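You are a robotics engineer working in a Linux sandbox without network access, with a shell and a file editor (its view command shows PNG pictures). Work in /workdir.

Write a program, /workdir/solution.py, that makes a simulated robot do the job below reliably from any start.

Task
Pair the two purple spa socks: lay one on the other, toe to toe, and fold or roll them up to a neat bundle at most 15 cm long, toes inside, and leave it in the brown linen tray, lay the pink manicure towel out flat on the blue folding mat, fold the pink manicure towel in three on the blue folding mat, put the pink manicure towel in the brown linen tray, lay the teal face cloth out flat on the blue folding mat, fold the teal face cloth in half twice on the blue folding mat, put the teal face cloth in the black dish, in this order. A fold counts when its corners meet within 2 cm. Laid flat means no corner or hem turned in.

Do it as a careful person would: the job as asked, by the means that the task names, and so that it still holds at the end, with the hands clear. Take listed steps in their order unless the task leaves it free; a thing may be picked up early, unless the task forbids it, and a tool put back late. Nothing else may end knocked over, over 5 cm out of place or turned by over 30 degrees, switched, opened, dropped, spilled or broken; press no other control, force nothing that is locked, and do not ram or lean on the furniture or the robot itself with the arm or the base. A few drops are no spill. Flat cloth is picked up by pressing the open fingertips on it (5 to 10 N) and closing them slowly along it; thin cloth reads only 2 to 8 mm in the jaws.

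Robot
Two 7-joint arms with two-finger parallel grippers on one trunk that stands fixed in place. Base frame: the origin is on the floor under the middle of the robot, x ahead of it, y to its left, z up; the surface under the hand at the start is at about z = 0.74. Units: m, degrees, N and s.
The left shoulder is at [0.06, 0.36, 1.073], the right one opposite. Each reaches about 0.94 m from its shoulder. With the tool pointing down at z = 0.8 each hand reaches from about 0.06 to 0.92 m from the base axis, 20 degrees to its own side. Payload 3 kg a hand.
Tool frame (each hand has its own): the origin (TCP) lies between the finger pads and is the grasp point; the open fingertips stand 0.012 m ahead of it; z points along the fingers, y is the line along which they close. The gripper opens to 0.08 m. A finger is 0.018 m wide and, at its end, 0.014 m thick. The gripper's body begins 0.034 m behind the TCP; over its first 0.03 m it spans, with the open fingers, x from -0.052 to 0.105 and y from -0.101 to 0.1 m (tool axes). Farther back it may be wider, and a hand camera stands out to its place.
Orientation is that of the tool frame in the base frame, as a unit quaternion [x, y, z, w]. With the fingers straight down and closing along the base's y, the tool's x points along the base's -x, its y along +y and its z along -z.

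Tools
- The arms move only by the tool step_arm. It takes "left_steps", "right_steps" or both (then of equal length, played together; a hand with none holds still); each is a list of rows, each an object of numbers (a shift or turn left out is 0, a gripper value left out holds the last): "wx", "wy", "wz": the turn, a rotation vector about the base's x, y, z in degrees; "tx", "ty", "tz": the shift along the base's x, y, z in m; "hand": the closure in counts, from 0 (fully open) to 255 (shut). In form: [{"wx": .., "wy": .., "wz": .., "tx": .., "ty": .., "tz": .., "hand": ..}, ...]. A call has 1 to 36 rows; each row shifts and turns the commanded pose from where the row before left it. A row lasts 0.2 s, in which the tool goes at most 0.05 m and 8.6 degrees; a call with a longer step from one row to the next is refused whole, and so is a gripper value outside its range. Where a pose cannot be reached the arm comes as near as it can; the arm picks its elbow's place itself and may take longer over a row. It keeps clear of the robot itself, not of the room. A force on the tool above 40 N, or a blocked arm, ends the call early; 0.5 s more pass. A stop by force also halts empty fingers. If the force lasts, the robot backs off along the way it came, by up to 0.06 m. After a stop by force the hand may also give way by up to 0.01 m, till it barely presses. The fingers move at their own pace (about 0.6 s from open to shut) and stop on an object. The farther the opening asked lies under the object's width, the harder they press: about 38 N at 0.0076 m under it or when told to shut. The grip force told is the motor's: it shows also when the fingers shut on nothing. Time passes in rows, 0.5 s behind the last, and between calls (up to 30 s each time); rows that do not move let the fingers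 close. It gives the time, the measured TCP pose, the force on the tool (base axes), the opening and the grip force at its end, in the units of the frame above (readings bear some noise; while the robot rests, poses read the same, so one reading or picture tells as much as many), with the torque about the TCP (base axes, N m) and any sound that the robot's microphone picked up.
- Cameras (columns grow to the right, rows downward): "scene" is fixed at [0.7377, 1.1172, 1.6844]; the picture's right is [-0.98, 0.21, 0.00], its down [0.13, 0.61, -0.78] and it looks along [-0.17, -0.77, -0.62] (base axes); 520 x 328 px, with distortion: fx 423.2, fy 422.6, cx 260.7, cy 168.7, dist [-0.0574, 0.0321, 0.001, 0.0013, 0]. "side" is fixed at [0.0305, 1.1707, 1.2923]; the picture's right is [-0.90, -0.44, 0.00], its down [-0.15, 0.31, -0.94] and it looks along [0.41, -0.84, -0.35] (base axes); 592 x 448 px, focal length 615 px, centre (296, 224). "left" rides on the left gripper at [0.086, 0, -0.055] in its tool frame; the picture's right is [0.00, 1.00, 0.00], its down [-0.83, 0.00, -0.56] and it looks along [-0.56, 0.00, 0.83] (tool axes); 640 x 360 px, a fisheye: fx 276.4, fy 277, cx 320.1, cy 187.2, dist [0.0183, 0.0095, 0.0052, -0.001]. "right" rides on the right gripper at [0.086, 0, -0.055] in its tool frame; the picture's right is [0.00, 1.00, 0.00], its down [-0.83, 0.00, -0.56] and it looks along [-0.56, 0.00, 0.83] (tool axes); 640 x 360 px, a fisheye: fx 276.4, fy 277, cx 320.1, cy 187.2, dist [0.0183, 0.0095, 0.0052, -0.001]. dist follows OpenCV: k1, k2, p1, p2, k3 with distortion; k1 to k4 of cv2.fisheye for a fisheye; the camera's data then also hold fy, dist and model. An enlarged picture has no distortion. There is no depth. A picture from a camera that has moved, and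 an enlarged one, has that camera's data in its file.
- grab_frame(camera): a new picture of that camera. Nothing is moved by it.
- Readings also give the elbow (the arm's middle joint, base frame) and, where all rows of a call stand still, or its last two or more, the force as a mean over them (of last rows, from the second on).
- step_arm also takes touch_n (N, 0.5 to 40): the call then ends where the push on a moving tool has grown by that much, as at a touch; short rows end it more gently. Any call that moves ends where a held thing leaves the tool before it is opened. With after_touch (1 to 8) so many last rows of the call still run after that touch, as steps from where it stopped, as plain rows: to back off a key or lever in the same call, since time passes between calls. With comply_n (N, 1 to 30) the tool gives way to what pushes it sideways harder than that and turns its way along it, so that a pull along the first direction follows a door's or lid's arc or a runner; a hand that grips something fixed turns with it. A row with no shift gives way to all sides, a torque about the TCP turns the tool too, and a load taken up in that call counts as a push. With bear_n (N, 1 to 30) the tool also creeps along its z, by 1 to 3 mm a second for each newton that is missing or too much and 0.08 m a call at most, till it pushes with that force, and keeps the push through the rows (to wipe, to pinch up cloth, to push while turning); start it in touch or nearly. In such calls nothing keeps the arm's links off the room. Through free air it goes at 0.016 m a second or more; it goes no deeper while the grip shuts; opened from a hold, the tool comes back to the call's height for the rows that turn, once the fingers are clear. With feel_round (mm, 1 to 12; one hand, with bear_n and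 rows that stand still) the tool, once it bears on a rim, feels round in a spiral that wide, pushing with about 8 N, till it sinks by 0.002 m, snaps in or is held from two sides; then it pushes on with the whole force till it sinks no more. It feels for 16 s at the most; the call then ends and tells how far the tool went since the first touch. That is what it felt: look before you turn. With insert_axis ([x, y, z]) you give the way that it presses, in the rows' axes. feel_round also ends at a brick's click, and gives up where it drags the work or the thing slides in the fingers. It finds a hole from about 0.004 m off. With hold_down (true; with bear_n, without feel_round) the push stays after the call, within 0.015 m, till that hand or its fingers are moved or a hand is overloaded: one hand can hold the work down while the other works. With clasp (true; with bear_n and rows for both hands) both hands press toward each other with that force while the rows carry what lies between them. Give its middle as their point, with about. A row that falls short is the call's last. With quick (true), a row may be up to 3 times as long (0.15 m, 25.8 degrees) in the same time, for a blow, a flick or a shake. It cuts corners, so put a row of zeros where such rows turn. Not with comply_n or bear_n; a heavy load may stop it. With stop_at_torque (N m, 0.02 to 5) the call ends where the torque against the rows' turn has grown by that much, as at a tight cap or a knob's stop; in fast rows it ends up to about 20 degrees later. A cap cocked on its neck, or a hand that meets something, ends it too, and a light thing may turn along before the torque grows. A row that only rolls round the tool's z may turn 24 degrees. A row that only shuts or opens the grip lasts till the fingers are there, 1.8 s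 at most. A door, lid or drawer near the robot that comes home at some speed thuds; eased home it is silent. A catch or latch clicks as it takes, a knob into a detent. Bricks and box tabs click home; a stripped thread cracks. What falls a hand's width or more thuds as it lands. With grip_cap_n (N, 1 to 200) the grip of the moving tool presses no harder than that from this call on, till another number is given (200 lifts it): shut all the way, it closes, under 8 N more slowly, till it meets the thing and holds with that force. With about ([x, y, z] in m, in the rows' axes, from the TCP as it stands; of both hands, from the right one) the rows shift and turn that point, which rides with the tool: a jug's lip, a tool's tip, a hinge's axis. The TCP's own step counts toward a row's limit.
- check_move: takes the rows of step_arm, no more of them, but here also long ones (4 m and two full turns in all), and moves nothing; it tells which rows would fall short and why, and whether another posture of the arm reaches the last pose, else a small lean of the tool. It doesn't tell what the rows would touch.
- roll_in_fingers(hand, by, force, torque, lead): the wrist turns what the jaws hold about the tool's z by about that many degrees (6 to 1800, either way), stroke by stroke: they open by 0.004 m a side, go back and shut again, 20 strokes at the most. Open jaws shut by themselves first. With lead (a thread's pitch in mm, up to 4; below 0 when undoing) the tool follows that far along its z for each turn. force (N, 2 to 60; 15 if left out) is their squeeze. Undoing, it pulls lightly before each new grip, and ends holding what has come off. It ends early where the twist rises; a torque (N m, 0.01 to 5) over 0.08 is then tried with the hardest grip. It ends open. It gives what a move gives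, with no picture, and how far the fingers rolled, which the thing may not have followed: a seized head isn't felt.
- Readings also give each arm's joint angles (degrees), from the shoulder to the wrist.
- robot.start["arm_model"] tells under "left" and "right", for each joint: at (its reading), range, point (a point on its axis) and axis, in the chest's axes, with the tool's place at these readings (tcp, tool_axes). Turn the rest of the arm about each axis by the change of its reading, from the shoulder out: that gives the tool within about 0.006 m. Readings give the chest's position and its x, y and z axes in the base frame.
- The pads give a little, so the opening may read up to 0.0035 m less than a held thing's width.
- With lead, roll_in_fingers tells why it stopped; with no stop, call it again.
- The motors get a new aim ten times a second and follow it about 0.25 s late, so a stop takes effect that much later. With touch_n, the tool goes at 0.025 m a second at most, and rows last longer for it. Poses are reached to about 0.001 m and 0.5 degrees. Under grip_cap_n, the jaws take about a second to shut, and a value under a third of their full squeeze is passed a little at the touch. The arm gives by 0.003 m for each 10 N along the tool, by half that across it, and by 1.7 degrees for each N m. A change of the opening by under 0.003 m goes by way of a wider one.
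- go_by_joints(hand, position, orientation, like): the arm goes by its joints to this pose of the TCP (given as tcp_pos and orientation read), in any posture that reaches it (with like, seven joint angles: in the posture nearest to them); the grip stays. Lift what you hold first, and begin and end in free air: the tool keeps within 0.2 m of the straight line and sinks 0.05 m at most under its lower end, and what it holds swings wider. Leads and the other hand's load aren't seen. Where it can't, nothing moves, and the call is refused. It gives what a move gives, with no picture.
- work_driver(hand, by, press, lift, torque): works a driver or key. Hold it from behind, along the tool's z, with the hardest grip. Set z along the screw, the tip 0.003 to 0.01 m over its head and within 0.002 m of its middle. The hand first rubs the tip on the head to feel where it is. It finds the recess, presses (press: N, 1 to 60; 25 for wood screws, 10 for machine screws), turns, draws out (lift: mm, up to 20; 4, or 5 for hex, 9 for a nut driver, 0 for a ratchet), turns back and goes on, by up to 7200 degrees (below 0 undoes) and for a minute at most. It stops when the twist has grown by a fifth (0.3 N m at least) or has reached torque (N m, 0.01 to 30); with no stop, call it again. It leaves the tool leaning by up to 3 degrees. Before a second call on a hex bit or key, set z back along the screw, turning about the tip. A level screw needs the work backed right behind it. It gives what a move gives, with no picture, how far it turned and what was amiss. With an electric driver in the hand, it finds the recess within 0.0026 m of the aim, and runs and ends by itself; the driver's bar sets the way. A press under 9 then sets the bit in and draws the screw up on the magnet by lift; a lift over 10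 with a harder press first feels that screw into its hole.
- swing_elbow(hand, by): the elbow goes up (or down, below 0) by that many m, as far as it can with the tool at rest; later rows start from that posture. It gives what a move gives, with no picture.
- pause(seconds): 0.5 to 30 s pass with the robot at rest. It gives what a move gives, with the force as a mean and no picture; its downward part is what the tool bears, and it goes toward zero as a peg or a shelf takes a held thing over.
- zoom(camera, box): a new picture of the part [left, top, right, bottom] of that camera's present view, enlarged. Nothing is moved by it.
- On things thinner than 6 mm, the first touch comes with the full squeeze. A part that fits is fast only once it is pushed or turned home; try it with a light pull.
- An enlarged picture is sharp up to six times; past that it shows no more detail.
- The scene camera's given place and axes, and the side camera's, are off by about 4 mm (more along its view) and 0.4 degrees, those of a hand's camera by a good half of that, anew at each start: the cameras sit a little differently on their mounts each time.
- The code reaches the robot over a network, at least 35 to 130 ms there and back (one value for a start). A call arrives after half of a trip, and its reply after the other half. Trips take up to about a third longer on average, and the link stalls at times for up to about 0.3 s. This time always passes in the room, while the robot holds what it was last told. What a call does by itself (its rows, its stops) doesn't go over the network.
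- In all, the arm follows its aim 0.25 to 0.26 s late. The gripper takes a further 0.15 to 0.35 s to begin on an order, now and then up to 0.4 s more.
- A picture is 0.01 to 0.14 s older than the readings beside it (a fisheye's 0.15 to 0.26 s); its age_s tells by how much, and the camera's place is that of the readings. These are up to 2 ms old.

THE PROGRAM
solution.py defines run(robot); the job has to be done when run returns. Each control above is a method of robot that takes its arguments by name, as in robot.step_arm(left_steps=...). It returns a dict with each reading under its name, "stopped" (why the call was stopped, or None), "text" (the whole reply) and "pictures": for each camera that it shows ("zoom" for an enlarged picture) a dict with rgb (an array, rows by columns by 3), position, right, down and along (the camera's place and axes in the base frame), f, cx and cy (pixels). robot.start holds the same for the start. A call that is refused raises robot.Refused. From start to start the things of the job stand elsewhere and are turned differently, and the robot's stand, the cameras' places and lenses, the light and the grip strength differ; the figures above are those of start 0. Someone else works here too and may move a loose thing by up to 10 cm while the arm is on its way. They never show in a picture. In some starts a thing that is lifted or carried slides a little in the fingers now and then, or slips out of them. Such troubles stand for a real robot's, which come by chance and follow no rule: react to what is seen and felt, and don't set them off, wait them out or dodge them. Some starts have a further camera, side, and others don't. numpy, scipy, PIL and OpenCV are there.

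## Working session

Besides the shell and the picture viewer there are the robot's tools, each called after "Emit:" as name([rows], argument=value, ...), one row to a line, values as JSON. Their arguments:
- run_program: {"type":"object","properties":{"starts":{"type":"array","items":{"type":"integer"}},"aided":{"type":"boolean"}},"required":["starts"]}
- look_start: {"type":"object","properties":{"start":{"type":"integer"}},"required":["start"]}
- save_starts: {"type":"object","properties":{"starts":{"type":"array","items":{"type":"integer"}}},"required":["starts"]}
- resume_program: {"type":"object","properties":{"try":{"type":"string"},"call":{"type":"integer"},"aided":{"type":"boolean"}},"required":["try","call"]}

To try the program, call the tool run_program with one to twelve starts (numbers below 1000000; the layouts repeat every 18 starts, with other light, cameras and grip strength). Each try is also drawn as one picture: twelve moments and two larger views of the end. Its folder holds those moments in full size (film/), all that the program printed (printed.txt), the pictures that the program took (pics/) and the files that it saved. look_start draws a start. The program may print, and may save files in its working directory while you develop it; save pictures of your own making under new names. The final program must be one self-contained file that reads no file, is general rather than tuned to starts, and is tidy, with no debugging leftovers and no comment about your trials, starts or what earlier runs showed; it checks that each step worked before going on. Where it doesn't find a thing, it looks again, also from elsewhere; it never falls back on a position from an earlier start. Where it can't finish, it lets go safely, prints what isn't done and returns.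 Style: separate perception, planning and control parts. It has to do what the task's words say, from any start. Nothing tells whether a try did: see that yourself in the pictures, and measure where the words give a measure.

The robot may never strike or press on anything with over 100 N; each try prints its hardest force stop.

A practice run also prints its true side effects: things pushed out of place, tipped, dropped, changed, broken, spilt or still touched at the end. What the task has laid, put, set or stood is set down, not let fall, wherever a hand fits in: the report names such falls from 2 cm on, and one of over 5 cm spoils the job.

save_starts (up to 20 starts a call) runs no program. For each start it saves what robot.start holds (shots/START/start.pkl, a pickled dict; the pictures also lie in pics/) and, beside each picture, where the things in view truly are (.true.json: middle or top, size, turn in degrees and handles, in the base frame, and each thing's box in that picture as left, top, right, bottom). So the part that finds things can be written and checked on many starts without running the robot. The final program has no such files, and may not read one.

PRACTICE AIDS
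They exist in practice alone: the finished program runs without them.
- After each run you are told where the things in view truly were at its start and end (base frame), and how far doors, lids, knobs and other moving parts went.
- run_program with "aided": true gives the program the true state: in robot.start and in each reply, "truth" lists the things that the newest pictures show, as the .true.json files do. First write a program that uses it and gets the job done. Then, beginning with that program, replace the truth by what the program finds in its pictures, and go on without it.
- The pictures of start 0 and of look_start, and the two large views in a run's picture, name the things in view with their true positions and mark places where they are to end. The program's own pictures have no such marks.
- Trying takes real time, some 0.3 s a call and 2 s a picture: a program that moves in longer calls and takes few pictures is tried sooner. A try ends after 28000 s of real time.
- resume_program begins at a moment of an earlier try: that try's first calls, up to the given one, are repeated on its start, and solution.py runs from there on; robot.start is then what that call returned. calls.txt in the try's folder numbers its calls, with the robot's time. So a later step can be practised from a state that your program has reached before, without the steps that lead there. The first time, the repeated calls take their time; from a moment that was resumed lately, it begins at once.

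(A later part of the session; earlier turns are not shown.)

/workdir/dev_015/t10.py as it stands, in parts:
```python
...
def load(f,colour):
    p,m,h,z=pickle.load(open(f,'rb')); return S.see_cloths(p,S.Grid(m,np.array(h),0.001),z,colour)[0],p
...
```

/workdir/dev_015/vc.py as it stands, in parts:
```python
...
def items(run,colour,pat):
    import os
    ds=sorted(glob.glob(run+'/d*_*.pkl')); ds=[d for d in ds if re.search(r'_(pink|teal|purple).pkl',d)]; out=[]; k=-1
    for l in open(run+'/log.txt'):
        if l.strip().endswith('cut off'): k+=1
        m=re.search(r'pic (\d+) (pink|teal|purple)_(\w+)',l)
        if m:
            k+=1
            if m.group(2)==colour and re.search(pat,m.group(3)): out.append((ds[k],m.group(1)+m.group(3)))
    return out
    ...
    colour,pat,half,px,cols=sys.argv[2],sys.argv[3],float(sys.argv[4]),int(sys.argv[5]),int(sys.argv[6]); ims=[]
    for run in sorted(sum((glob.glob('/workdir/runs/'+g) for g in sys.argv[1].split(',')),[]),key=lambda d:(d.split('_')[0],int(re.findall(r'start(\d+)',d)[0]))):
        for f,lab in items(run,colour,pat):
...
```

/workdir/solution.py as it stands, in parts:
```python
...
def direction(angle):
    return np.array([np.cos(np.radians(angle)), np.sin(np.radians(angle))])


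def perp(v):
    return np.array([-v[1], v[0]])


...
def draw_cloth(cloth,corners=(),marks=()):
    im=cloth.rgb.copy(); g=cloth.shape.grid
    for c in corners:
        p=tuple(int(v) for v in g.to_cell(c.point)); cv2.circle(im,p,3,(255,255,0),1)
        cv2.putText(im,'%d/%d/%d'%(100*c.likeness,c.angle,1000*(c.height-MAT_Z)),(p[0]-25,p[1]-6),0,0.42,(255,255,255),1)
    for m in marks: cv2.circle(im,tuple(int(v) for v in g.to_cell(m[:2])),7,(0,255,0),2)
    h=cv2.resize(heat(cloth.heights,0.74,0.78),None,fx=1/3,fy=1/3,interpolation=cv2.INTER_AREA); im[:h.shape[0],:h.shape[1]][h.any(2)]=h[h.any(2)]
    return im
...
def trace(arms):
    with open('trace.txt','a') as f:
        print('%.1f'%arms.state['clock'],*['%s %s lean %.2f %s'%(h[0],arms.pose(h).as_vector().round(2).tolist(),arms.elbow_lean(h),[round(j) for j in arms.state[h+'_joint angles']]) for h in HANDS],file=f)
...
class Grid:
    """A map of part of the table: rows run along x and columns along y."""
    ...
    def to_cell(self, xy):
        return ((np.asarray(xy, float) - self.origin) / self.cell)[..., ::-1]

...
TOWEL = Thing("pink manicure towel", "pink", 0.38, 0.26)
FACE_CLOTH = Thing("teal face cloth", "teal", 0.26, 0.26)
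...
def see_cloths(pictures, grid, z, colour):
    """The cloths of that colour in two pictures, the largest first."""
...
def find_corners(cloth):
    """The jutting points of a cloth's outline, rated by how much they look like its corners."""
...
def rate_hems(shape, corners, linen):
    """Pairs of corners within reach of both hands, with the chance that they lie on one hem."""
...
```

View /workdir/v/a.png

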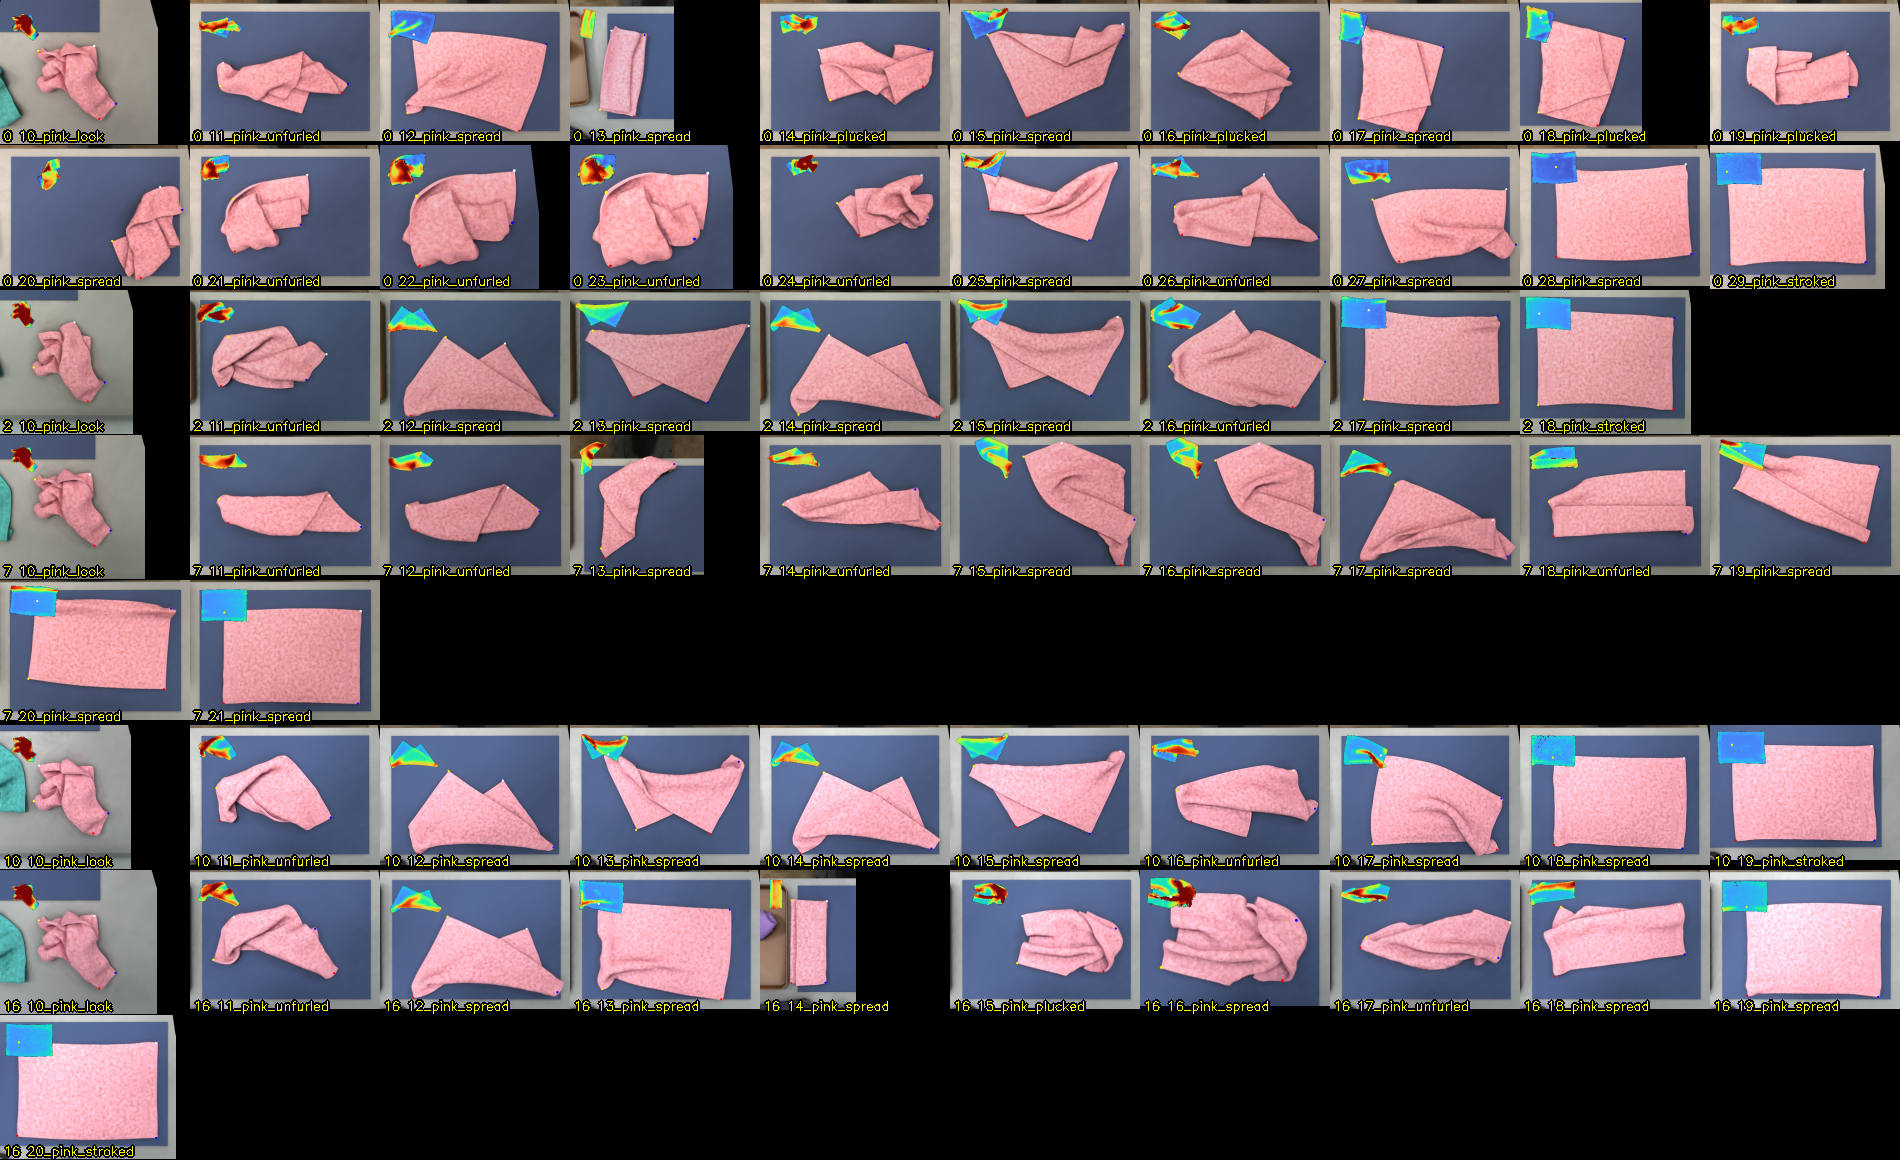

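```bash
cd /workdir/dev; head -5 ../runs/015_start2/trace.txt; cat > vg.py <<'E'
import sys,glob,pickle,re,numpy as np,cv2
sys.path.insert(0,'/workdir'); import solution as S
from solution import *
from vc import items
S.note=lambda *a:None
# usage: vg.py colour px cols run:pic,pic ...   draws each look with the pinch that followed it
colour,px,cols=sys.argv[1],int(sys.argv[2]),int(sys.argv[3]); ims=[]
linen=dict(pink=TOWEL,teal=FACE_CLOTH)[colour]
for arg in sys.argv[4:]:
    r,pics=arg.split(':'); run='/workdir/runs/'+r; it={int(re.match(r'\d+',l).group()):f for f,l in items(run,colour,'.')}
    log=open(run+'/log.txt').read().split('\n'); tr=[l for l in open(run+'/trace.txt')]; ts=np.array([float(l.split()[0]) for l in tr])
    for n in map(int,pics.split(',')):
        p,m,h,z=pickle.load(open(it[n],'rb')); c=see_cloths(p,Grid(m,np.array(h),0.001),z,colour)[0]; cs=find_corners(c); im=S.draw_cloth(c,cs); g=c.shape.grid
        k=[i for i,l in enumerate(log) if re.search(r'pic %d '%n,l)][0]; txt=''
        for l in log[k+1:]:
            if re.search(r'pic \d+ '+colour,l): break
            if 'pinch' in l:
                t=float(l[1:l.index('|')]); d=eval(l[l.index('{'):]); 
                for hand,v in d.items():
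                    cand=[i for i in np.where(np.abs(ts-t)<0.6)[0]]; row=tr[cand[-1]]; vec=eval(re.search(hand[0]+r' (\[[^]]*\]) lean',row).group(1))
                    q=g.to_cell(np.array(vec[:2])); e=perp(direction(vec[3]))[::-1]*15
                    cv2.circle(im,tuple(int(a) for a in q),9,(0,255,0),2); cv2.line(im,tuple(int(a) for a in q-e),tuple(int(a) for a in q+e),(0,255,0),1); txt+=' %s%.1f'%(hand[0],v[1]*1000)
            if 'laying' in l: txt+=' span'+l.split()[2]
        hems=sorted(rate_hems(c.shape,cs,linen),key=lambda h:-h[0])[:3]
        for i,(s,a,b) in enumerate(hems):
            pa,pb=(tuple(int(v) for v in g.to_cell(x.on_map)) for x in (a,b)); cv2.line(im,pa,pb,(255,255,0) if i==0 else (0,255,255),1); cv2.putText(im,'%.2f'%s,((pa[0]+pb[0])//2,(pa[1]+pb[1])//2),0,0.5,(0,0,0),1)
        kk=min(px/im.shape[1],px*0.76/im.shape[0]); im=cv2.resize(im,None,fx=kk,fy=kk,interpolation=cv2.INTER_AREA); o=np.zeros((int(px*.76)+1,px,3),np.uint8); o[:im.shape[0],:im.shape[1]]=im
        cv2.putText(o,r[9:]+':%d'%n+txt,(3,o.shape[0]-5),0,0.5,(255,255,0),1); ims.append(o)
ims+=[ims[0]*0]*(-len(ims)%cols); cv2.imwrite('/workdir/v/a.png',np.vstack([np.hstack(ims[i:i+cols]) for i in range(0,len(ims),cols)])[...,::-1])
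E
python3 vg.py pink 470 4 015_start2:11,12,13,14 015_start10:11,12,13,14 015_start16:11,12 015_start7:14,15 015_start0:14,20,21,22
```

```text
2.2 l [0.42, 0.46, 1.08, -30.02, 0.06, -0.22] lean 0.04 [-3, -32, -11, 148, -6, 64, -40] r [0.51, -0.2, 1.14, 0.24, -22.01, 0.05] lean 0.00 [16, -1, 0, 107, 6, 95, 16]
6.0 l [0.53, 0.02, 1.14, 0.07, -22.01, 0.36] lean 0.02 [16, 19, 19, 83, 6, 97, 35] r [0.42, -0.46, 1.08, 29.8, -0.14, -0.08] lean 0.06 [6, -32, -19, 148, -12, 64, -35]
8.0 l [0.54, 0.12, 1.09, -0.43, -22.01, -0.43] lean 0.01 [9, 10, 16, 101, 7, 90, 23] r [0.42, -0.46, 1.08, 30.02, 0.06, 0.22] lean 0.07 [6, -34, -19, 148, -12, 65, -36]
9.9 l [0.54, 0.02, 1.09, 0.36, -22.15, 0.07] lean 0.02 [16, 19, 19, 89, 6, 91, 34] r [0.42, -0.46, 1.08, 30.02, 0.06, 0.22] lean 0.07 [6, -33, -19, 148, -12, 64, -36]
13.5 l [0.58, 0.52, 1.15, 0.17, -21.9, 0.27] lean 0.00 [-12, 11, -3, 90, -5, 100, -15] r [0.42, -0.46, 1.08, 30.02, -0.17, -0.19] lean 0.06 [6, -34, -19, 148, -12, 64, -35]
```

View /workdir/v/a.png

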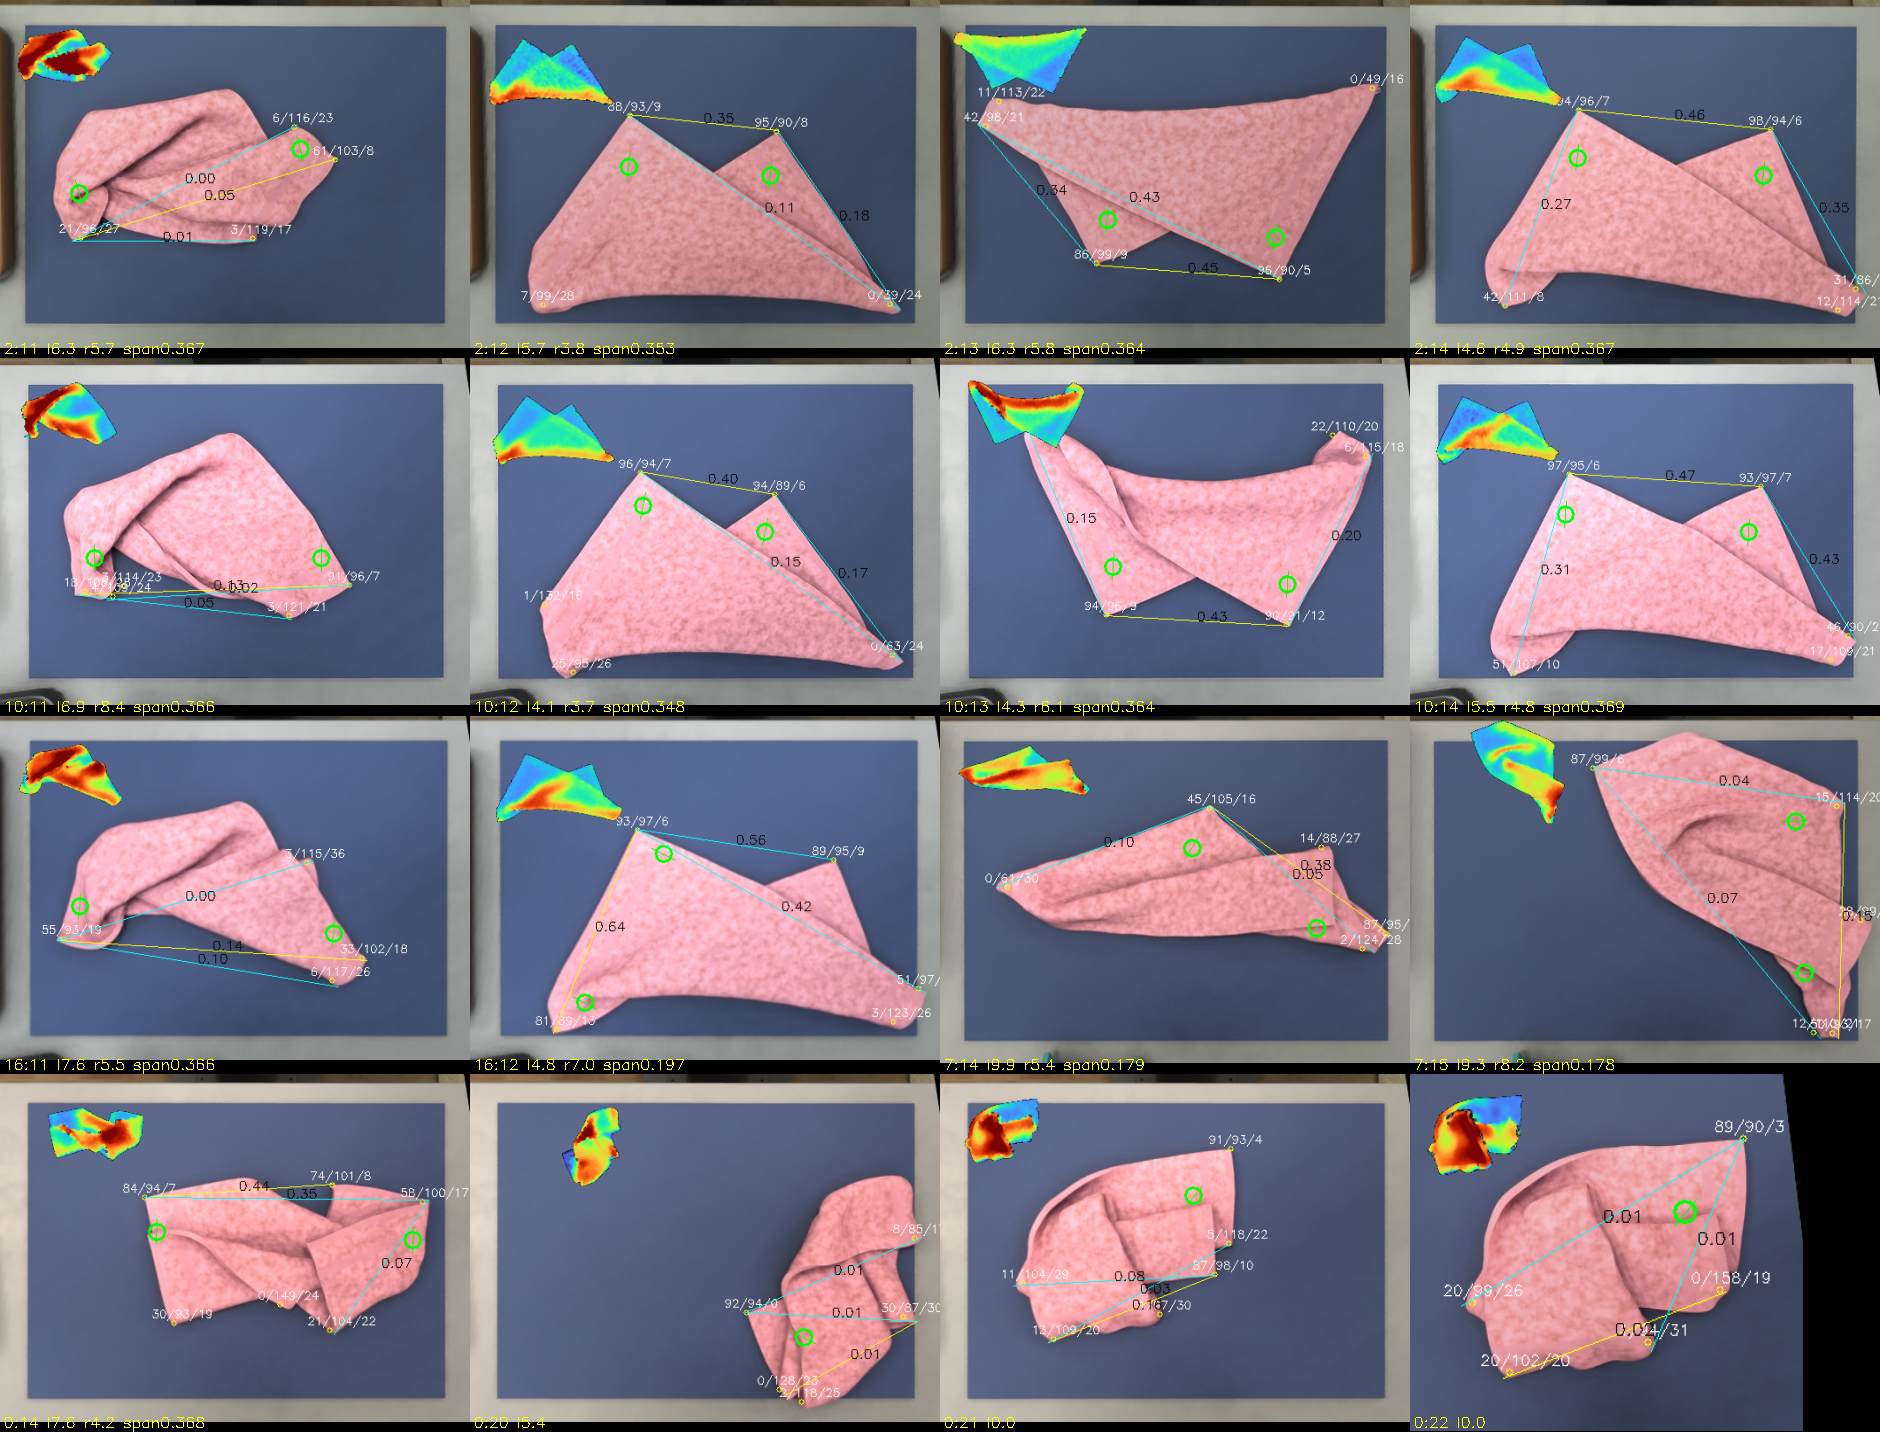

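```bash
cd /workdir; python3 dev/rows.py 158 '015_start1,015_start3,015_start5,015_start9,015_start13,015_start15,015_start17,015_start2,015_start7,015_start10,015_start16' 'teal_(look|spread|unfurled|plucked|stroked)' 12
```

```text
(1452, 1896, 3)
```

View /workdir/v/a.png

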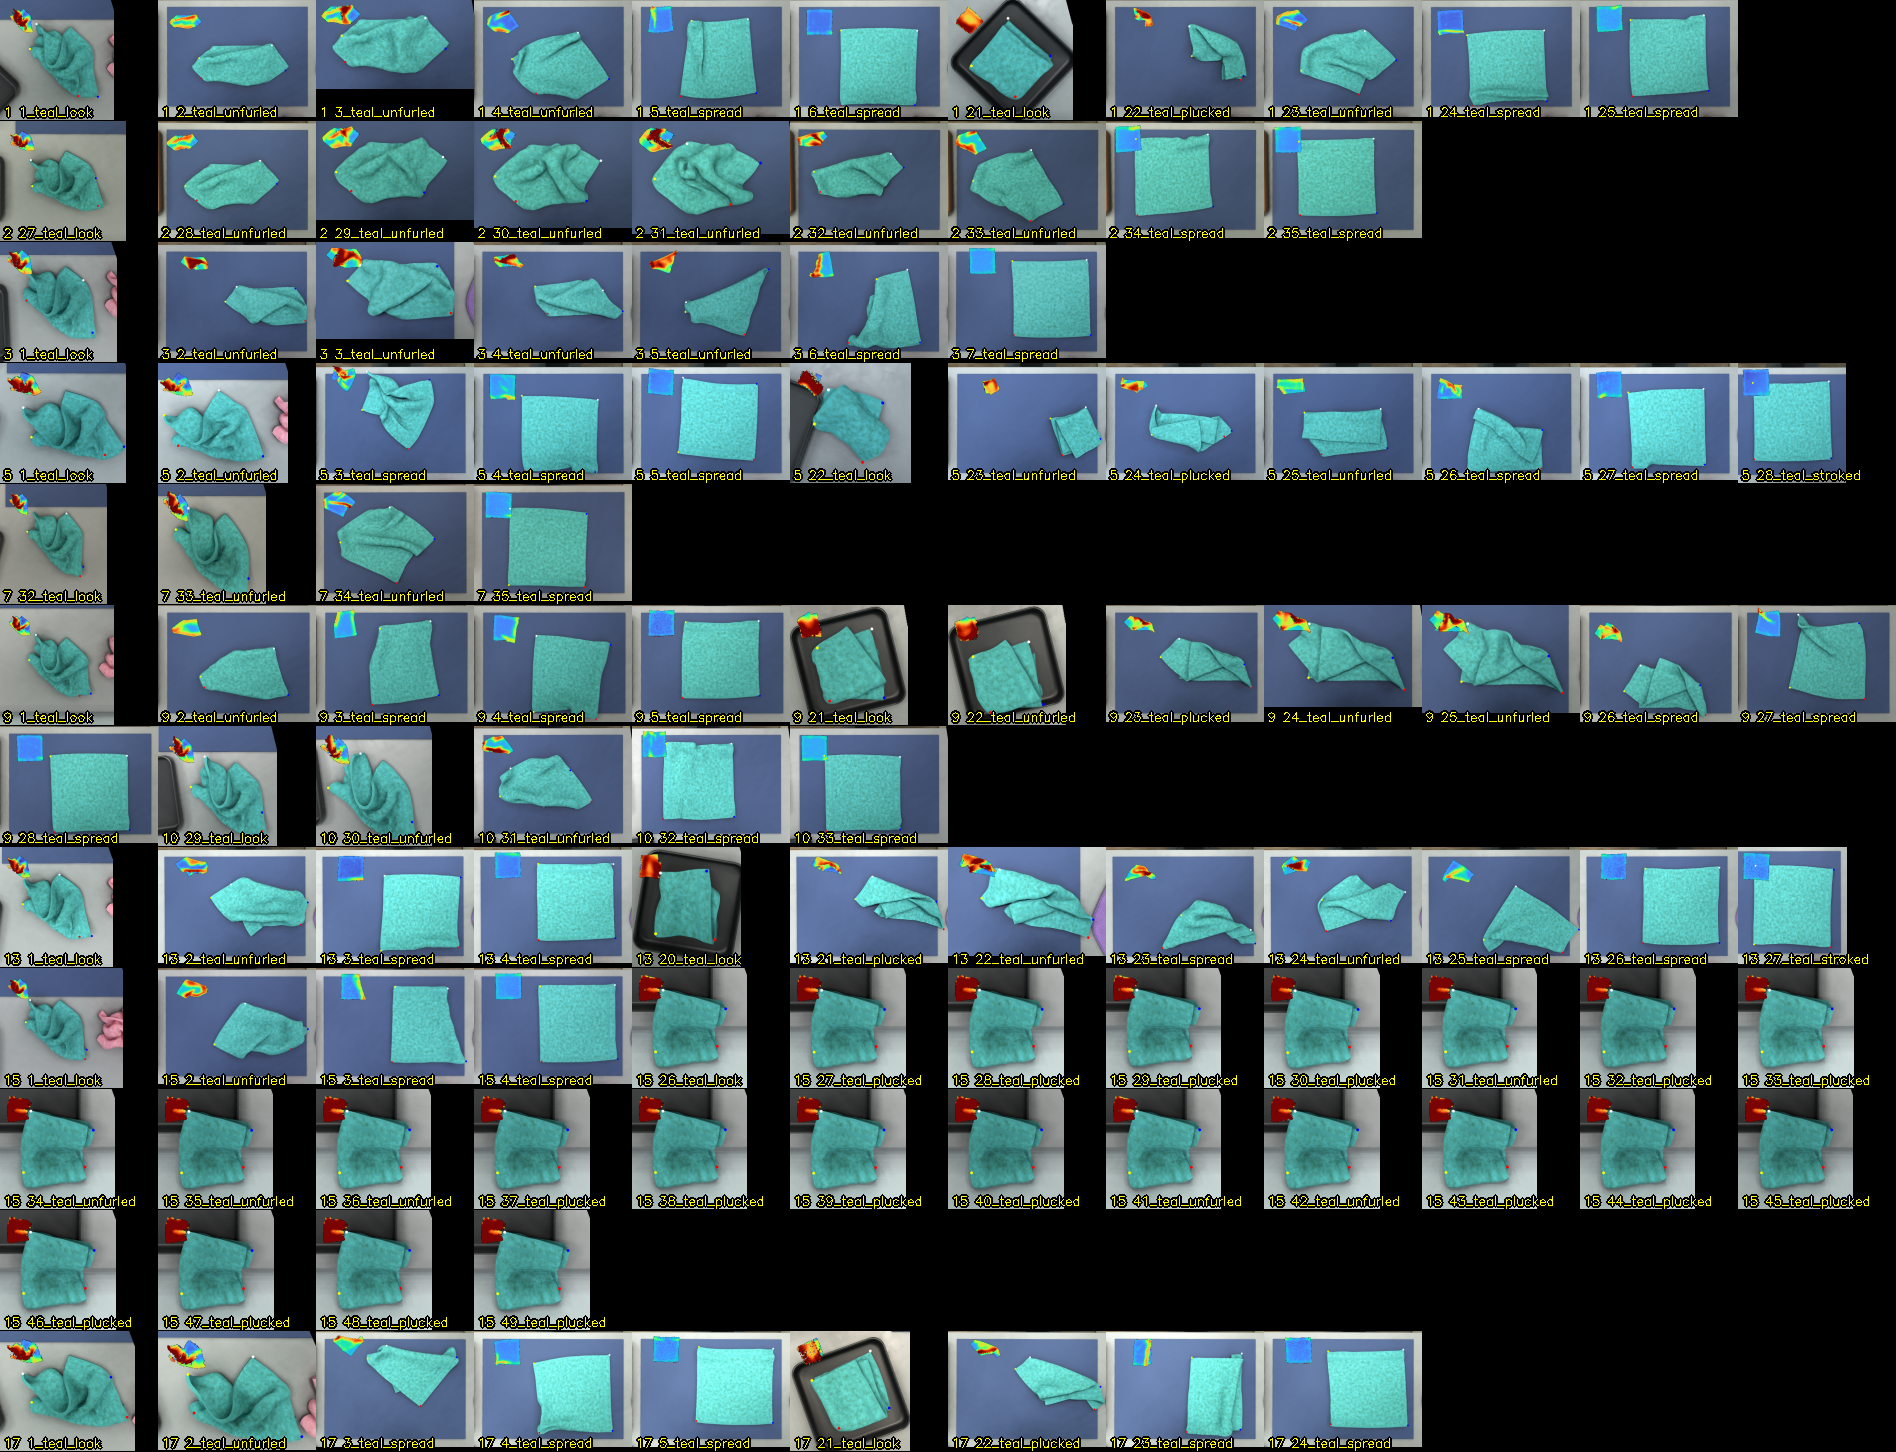

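```bash
cd /workdir/dev; python3 vg.py teal 310 6 015_start1:1,2,3,22 015_start2:27,28,29,30,31,32 015_start3:1,2,3,4 015_start5:1,24 015_start7:32,33 015_start10:29,30 015_start17:1 015_start9:1,21,23,24 015_start13:1,21,23 015_start15:1; grep -h "pinch {'[a-z]*': ([^)]*)}" ../runs/015_start{1,2,3,5,7,10,17,9,13}/log.txt | awk '{print $4,$5,$6,$7}' | grep ", *0.0,\| 0.000" | head -30
```

```text
(0.7625, 0.0, 23.1, 6.2)}
(0.763, 0.0001, 17.9, 6.1)}
(0.7613, 0.0001, 24.6, 0.8)}
(0.7602, 0.0, 0.0, 7.6)}
(0.7648, 0.0002, 23.6, 2.1)}
(0.7581, 0.0, 3.0, 5.4)}
(0.7591, 0.0, 0.0, 7.5)}
(0.7594, 0.0001, 6.2, 6.4)}
(0.772, 0.0, 7.0, 6.7)}
(0.7619, 0.0, 16.2, 5.7)}
(0.7628, 0.0, 19.3, 7.6)}
(0.7665, 0.0, 7.0, 3.8)}
```

View /workdir/v/a.png

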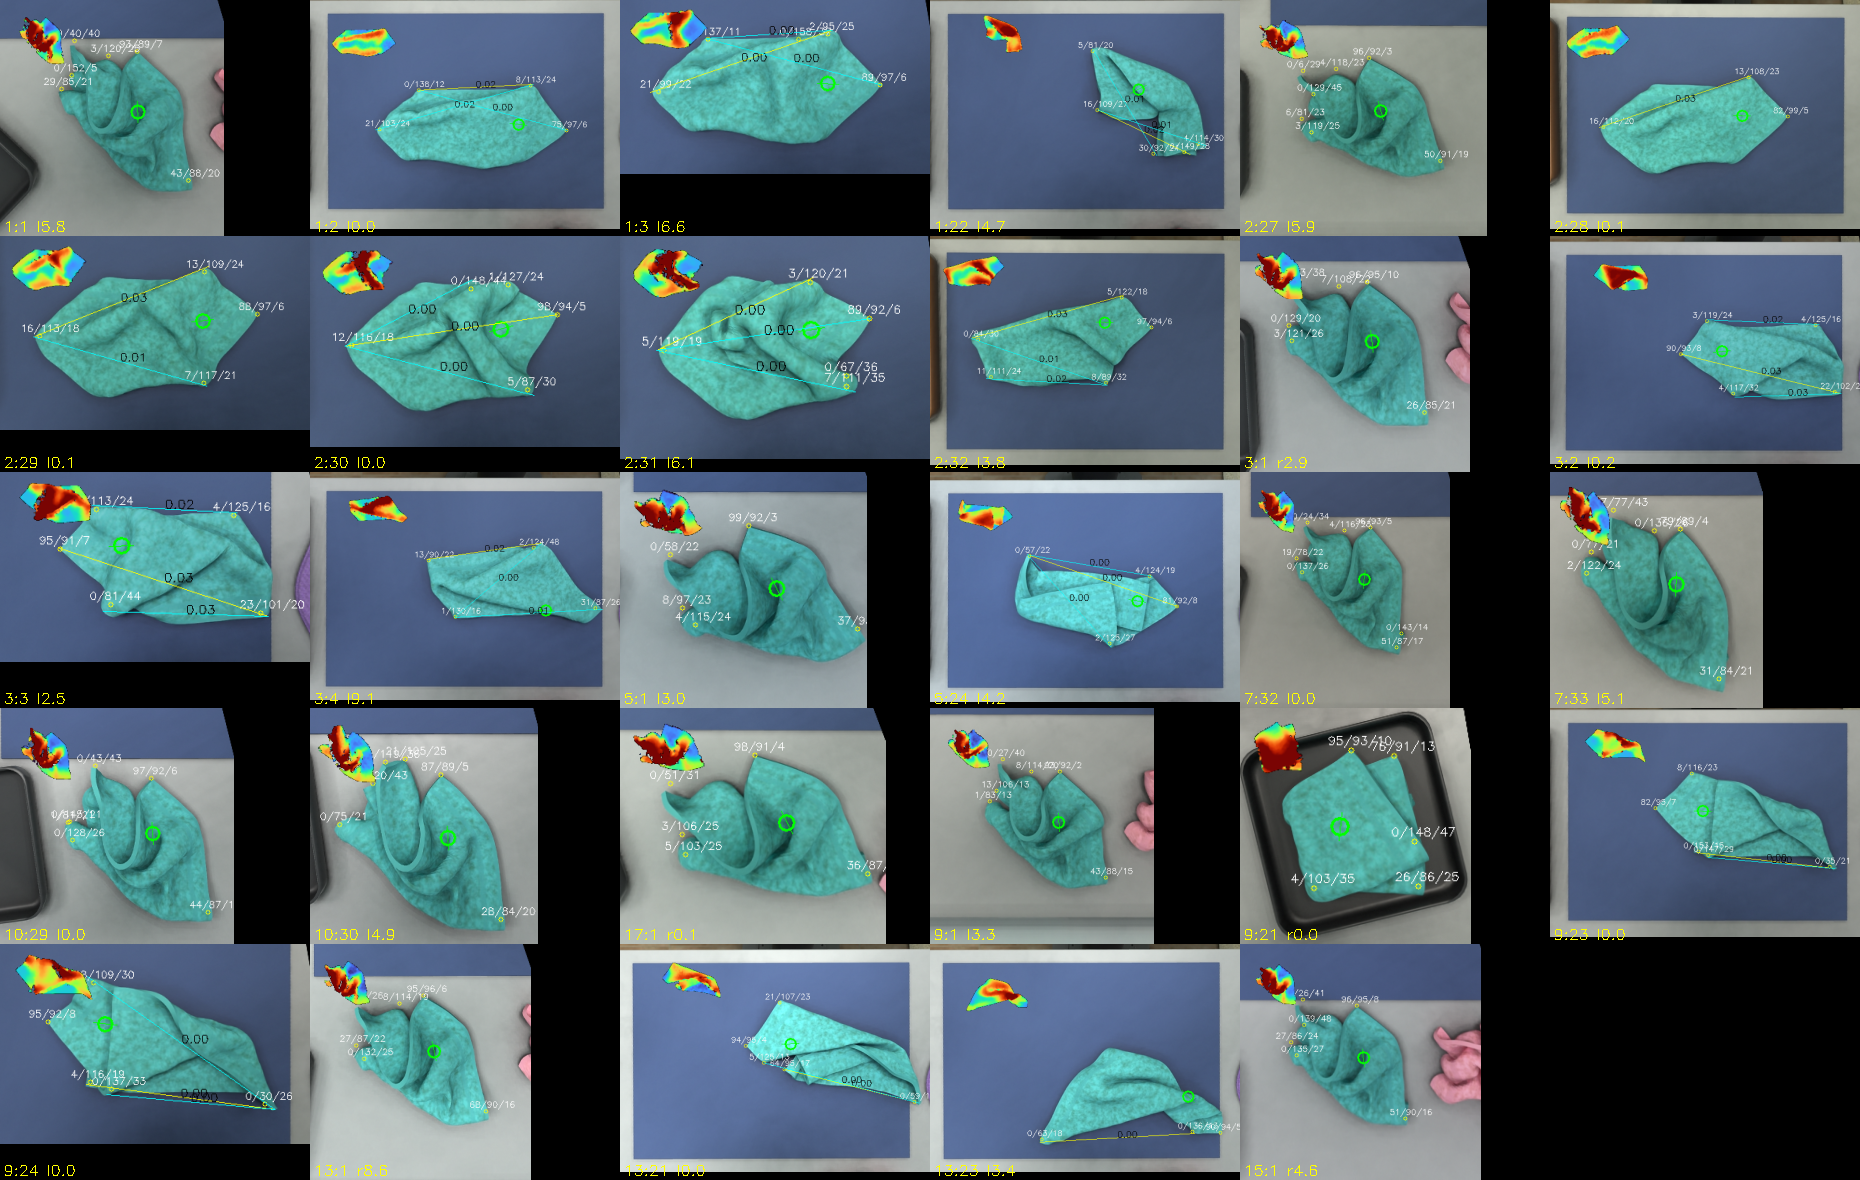

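```bash
cd /workdir; ls runs | cut -d_ -f1 | uniq -c; ls dev dev_015 | head -120 | tr '\n' ' '; for r in 009 010 011 014; do echo "== $r"; cat runs/${r}_start*/log.txt | grep -v "TRUE\|weave" | cut -c1-130 | sed -n 1,14p; done
```

```text
      1 002
      4 003
     12 004
     12 005
      1 006
      1 007
      6 008
     12 009
     12 010
     12 011
     12 013
     12 014
     12 015
dev: base0.py build.sh cam.py devlib.py e1.py e2.py e3.py e4.py e5.py e6.py e7.py e8.py e9.py elook.py lib.py mock.py mock2.py mont.py old_p1.py old_p2.py old_p3.py old_p4.py p0_head.py p1_perception.py p2_planning.py p3_control.py p4_job.py r12.py r13.py r7.py r8.py r9.py rows.py t1.py t10.py t11.py t12.py t13.py t14.py t15.py t16.py t17.py t18.py t19.py t2.py t20.py t21.py t22.py t23.py t3.py t4.py t5.py t6.py t7.py t8.py t9.py ticket vc.py vflat.py vg.py  dev_015: base0.py build.sh cam.py devlib.py e1.py e2.py e3.py e4.py e5.py e6.py e7.py e8.py e9.py elook.py lib.py mock.py mock2.py mont.py old_p1.py old_p2.py old_p3.py old_p4.py p0_head.py p1_perception.py p2_planning.py p3_control.py p4_job.py r12.py r13.py r7.py r8.py r9.py rows.py t1.py t10.py t11.py t12.py t13.py t14.py t15.py t16.py t17.py t18.py t19.py t2.py t20.py t21.py t22.py t3.py t4.py t5.py t6.py t7.py t8.py t9.py ticket vc.py == 009
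[4|23s] {'c': {'pink': array([0.761, 0.143]), 'teal': array([ 0.805, -0.108])}, 'dishyaw': 60.0, 'trayyaw': 6.0, 'drag': 0.02, 'to
[18|102s] pinch {'left': ((0.7546, 6.6), 0.7549, 0.0029, 4.2)}
[21|168s] pic 1 hang
[25|215s] held 0.0028
[31|251s] pic 2 one
[31|251s] toe confusion
[31|251s] base [ 0.4353 -0.1898] [ 0.4663 -0.0351] [0.3747 0.139 ] 0.0239775
[46|336s] pinch {'left': ((0.7546, 8.2), 0.7547, 0.0031, 6.6)}
[49|387s] pic 3 hang
[53|450s] held 0.0033
[62|539s] pic 4 pair
[62|539s] pair 0.028912 None
[77|735s] pinch {'right': ((0.7617, 5.4), 0.7597, 0.004, 6.6)}
[80|796s] folded 0.004 2.0
== 010
[0|0s] {'c': {'pink': array([0.761, 0.143]), 'teal': array([ 0.805, -0.108])}, 'dishyaw': 60.0, 'trayyaw': 6.0, 'h': 0.15, 'over':
[8|22s] press {'left': (0.754, [-4.2, -1.2, 6.5])}
[11|45s] pinch {'left': (0.7543, 0.0041, 9.9, 6.6)}
[16|102s] smooth {'left': (np.float64(0.7595), [-0.7, 0.5, 1.2])}
[21|139s] pic 1 step1
[21|139s] toe [0.3712 0.4753] [-0.8622  0.5066] [0.3435 0.4751] [-0.9154  0.4027]
[29|160s] press {'left': (0.754, [2.0, -0.6, 11.5])}
[30|185s] pinch {'left': (0.7542, 0.0026, 38.1, 6.7)}
[35|250s] smooth {'left': (np.float64(0.7624), [0.0, 0.2, 0.4])}
[44|296s] pic 2 pair
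[44|296s] pair 0.03732 0.029162499999999997
[52|327s] press {'left': (0.7548, [-0.1, 0.6, 3.5])}
[54|337s] press {'left': (0.7546, [-1.3, 0.8, 6.6])}
[56|375s] pinch {'left': (0.7561, 0.0037, 27.6, 6.4)}
== 011
[0|0s] {'dishyaw': 60.0, 'trayyaw': 6.0, 'k': 0, 'w': 0.05, 'fw': 0.05, 'two': True, 'cw': 0.06, 'by': array([-1., -0.]), 'lift': 
[4|23s] shape [0.185 0.24  0.185 0.24 ] stray 1.0000 area 0.27 [0.788 0.807 0.815]
[4|23s] pic 1 one
[12|68s] pinch {'left': (0.7613, 0.0, 29.5, 5.3)}
[18|114s] shape [0.251 0.28  0.134 0.075] stray 0.0389 area 0.28 [0.781 0.798 0.801]
[18|114s] pic 2 one
[28|192s] pinch {'left': (0.7696, 0.0069, 30.5, 7.9)}
[36|274s] unfurled 0.0057 -107.01139319462268 95.63246192220748
[45|328s] shape [0.403 0.2   0.403 0.2  ] stray 1.0000 area 0.53 [0.769 0.778 0.783]
[45|328s] pic 3 two17
[60|415s] pinch {'left': (0.7605, 0.0042, 26.9, 7.5), 'right': (0.7634, 0.0052, 9.1, 7.1)}
[64|451s] taut True False 0.087
[71|513s] laid ('air', 0.035, 0) -138 -180 [-0.  1.] [(0.0041, -0.2), (0.0054, -0.4)]
[83|546s] shape [0.413 0.161 0.329 0.238] stray 0.0260 area 0.75 [0.759 0.779 0.785]
== 014
[8|16s] offset left 0.008832560715529772 [ 0.4785 -0.0315] 0.474 0.336
[8|16s] STEP pair the two purple spa socks
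[14|26s] pic 1 purple_pairing
[14|26s] socks [(0.028, 0.7421), (0.0279, 0.7427)] 2
[22|58s] pinch {'left': (0.7542, 0.0039, 10.5, 7.1)}
[37|136s] pic 2 purple_pairing
[37|136s] socks [(0.0384, 0.7454)] 0
[37|136s] loose 0.0102025
[45|170s] pinch {'left': (0.7541, 0.0036, 38.0, 6.4)}
[60|253s] pic 3 purple_pairing
[60|253s] socks [(0.0293, 0.7496)] 1
[60|253s] loose None
[60|253s] STEP fold the socks up to a bundle
[69|295s] pinch {'left': (0.7571, 0.004, 37.9, 5.5)}
```

```bash
cd /workdir; grep -n "def unfurl" -A32 dev/old_p4.py | cut -c1-190; grep -n "def corner_grip" -A22 dev/old_p2.py | cut -c1-190; python3 - <<'E'
import glob,re
for r in ('011','013','014','015'):
    st={}
    for run in glob.glob('/workdir/runs/%s_*'%r):
        log=open(run+'/log.txt').read().split('\n'); last=None
        for i,l in enumerate(log):
            m=re.search(r'pic \d+ (\w+)',l)
            if 'pinch' in l and '{' in l:
                try: d=eval(l[l.index('{'):].replace('np.float64',''))
                except Exception: continue
                if r=='011': kind=re.sub(r'\d','',last or '')
                else: kind=next((re.search(r'pic \d+ ((pink|teal|purple)\w+)',x).group(1) for x in log[i:] if re.search(r'pic \d+ (pink|teal|purple)',x)),'?')
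                for h,v in d.items():
                    if isinstance(v[1],float): st.setdefault(kind,[]).append(v[1]>0.0009)
            if m: last=m.group(1)
    print(r,{k:'%d/%d'%(sum(v),len(v)) for k,v in st.items()})
E
```

```text
287:    def unfurl(self, grip, place, force):
288-        """Lift the cloth by one point so that it falls open, and trail it across the mat."""
289-        hand = "left" if grip.point[1] > -0.1 or (grip.point[0] < 0.6 and grip.point[1] > -0.2) else "right"
290-        way, hang = -SIDE[hand] * Y, self.thing.diagonal - 0.06
291-        turn = turn_between(grip.outward, way) + self.chance.uniform(-30, 30)
292-        if self.take_one(hand, grip, turn, force=force):
293-            start = self.arms.pose(hand)
294-            stops = trail(place + way * min(hang / 2 - 0.02, 0.16), way, hang, MAT_Z)
295-            path = [within_reach(hand, pose) for pose in [start.at_height(1.02)] + [Pose(stop, start.yaw + turn) for stop in stops]]
296-            self.eyes.expect(self.thing, self.eyes.mat.box, 0.03)
297-            if self.arms.carry({hand: path[:2]}, 0.24, settle=1) and self.arms.carry({hand: path[2:]}, 0.2):
298-                self.arms.slip_off([hand], way)
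299-
300-    def spread(self, grips, poses, place):
301-        """Lift the hem that both hands hold, stretch it and lay the cloth down behind it."""
302-        arms, yaw = self.arms, poses["left"].yaw
303-        side = np.sign(perp(direction(yaw)) @ grips["left"].outward)
304-        middle = at(0.15 * (poses["left"].xy + poses["right"].xy) + 0.7 * (place + X * 0.04), 0.94)
305-        yaw += np.clip(-90 - yaw, -30, 30)
306-        self.eyes.expect(self.thing, self.eyes.mat.box, 0.03)
307-        if not arms.carry(by_hand([hover({hand: arms.pose(hand) for hand in HANDS}), hand_pair(middle, arms.span() - 0.004, yaw)]), 0.24):
308-            return None
309-        arms.pull_taut(self.thing.length - 0.005)
310-        options = list(laying_options(self.thing, place, middle, yaw, arms.span(), side, grips["left"].opening))
311-        way, swing, laying = next((option for option in options if arms.can_follow(by_hand(option[1] + option[2]))), options[-1])
312-        note("laying", round(arms.span(), 3), round(yaw), way.round())  # DEV
313-        if not (arms.carry(by_hand(swing), 0.24, settle=1) and arms.carry(by_hand(laying), 0.16)):
314-            return None
315-        arms.slip_off(HANDS, way)
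316-        return way
317-
318-    def stroke(self, outline, way, by):
319-        """Press on the hem that faces that way and draw it outward, which smooths the cloth and moves it."""
154:def corner_grip(cloth, corner, outward, opening):
155-    """The grip nearest a corner that has cloth all the way from the inner finger to the outer one."""
156-    steps = np.arange(-0.09, 0.091, 0.002)
157-    offsets = np.array(np.meshgrid(steps, steps)).reshape(2, -1).T
158-    middles = corner.on_map + offsets[np.argsort(np.linalg.norm(offsets, axis=1))]
159-    spots = [outward * a + perp(outward) * b
160-             for a in (-opening / 2 - 0.009, 0, opening / 2 - 0.008) for b in (-0.009, 0.009)]
161-    middle = middles[np.argmax(sum(cloth.shape.grid.sample(cloth.shape.mask, middles + spot) for spot in spots))]
162-    heights = [cloth.height_near(middle + outward * a * (opening / 2 + 0.007)) for a in (-1, 0, 1)]
163-    point = cloth.true_place(middle, np.median(heights)) - outward * opening / 2
164-    return Grip(point, outward, max(np.median(heights), MAT_Z + LAYER), opening)
165-
166-
167-def trail(end, way, hang, surface, drag=0.03):
168-    """Places of a hand that lays a hanging cloth down so that it trails behind, moving that way."""
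169-    return [at(end - way * (hang + drag + 0.02), surface + hang + 0.04),
170-            at(end - way * (hang + drag - 0.035), surface + hang - 0.03),
171-            at(end - way * (0.03 + drag), surface + 0.052),
172-            at(end, surface + FINGERTIP + 0.028)]
173-
174-
175-def fold_arc(hand, start, end):
176-    """Poses that carry an edge up and over, low enough not to drag the part that stays."""
011 {'one': '15/19', 'two': '116/118', 'flat': '24/24', 'fold': '29/29', 'stowed_s': '14/14', 'pair': '10/10', 'half': '10/10', 'step': '8/8', 'missed': '2/2'}
013 {}
014 {'teal_unfurled': '15/16', 'teal_spread': '104/106', 'teal_fold': '41/41', 'teal_midy': '3/3', 'teal_spine': '3/3', 'teal_midd': '1/1', 'teal_side': '2/2', 'teal_midx': '2/2', 'teal_corner': '1/1', 'teal_plucked': '3/4', 'purple_pairing': '18/18', 'purple_half': '7/7', 'purple_bundle': '4/4', 'purple_moved': '7/7', 'pink_unfurled': '1/1', 'pink_spread': '26/26', 'pink_fold': '8/8', 'pink_stowed': '2/2', '?': '8/8'}
015 {'purple_pairing': '10/10', 'purple_half': '5/5', 'purple_bundle': '5/5', 'purple_moved': '10/10', 'pink_unfurled': '14/16', 'pink_spread': '63/64', 'pink_plucked': '4/5', 'pink_fold': '20/20', '?': '1/1', 'teal_unfurled': '18/30', 'teal_spread': '68/68', 'teal_fold': '44/44', 'teal_stowed': '23/23', 'teal_plucked': '5/5', 'pink_stowed': '4/4'}
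```

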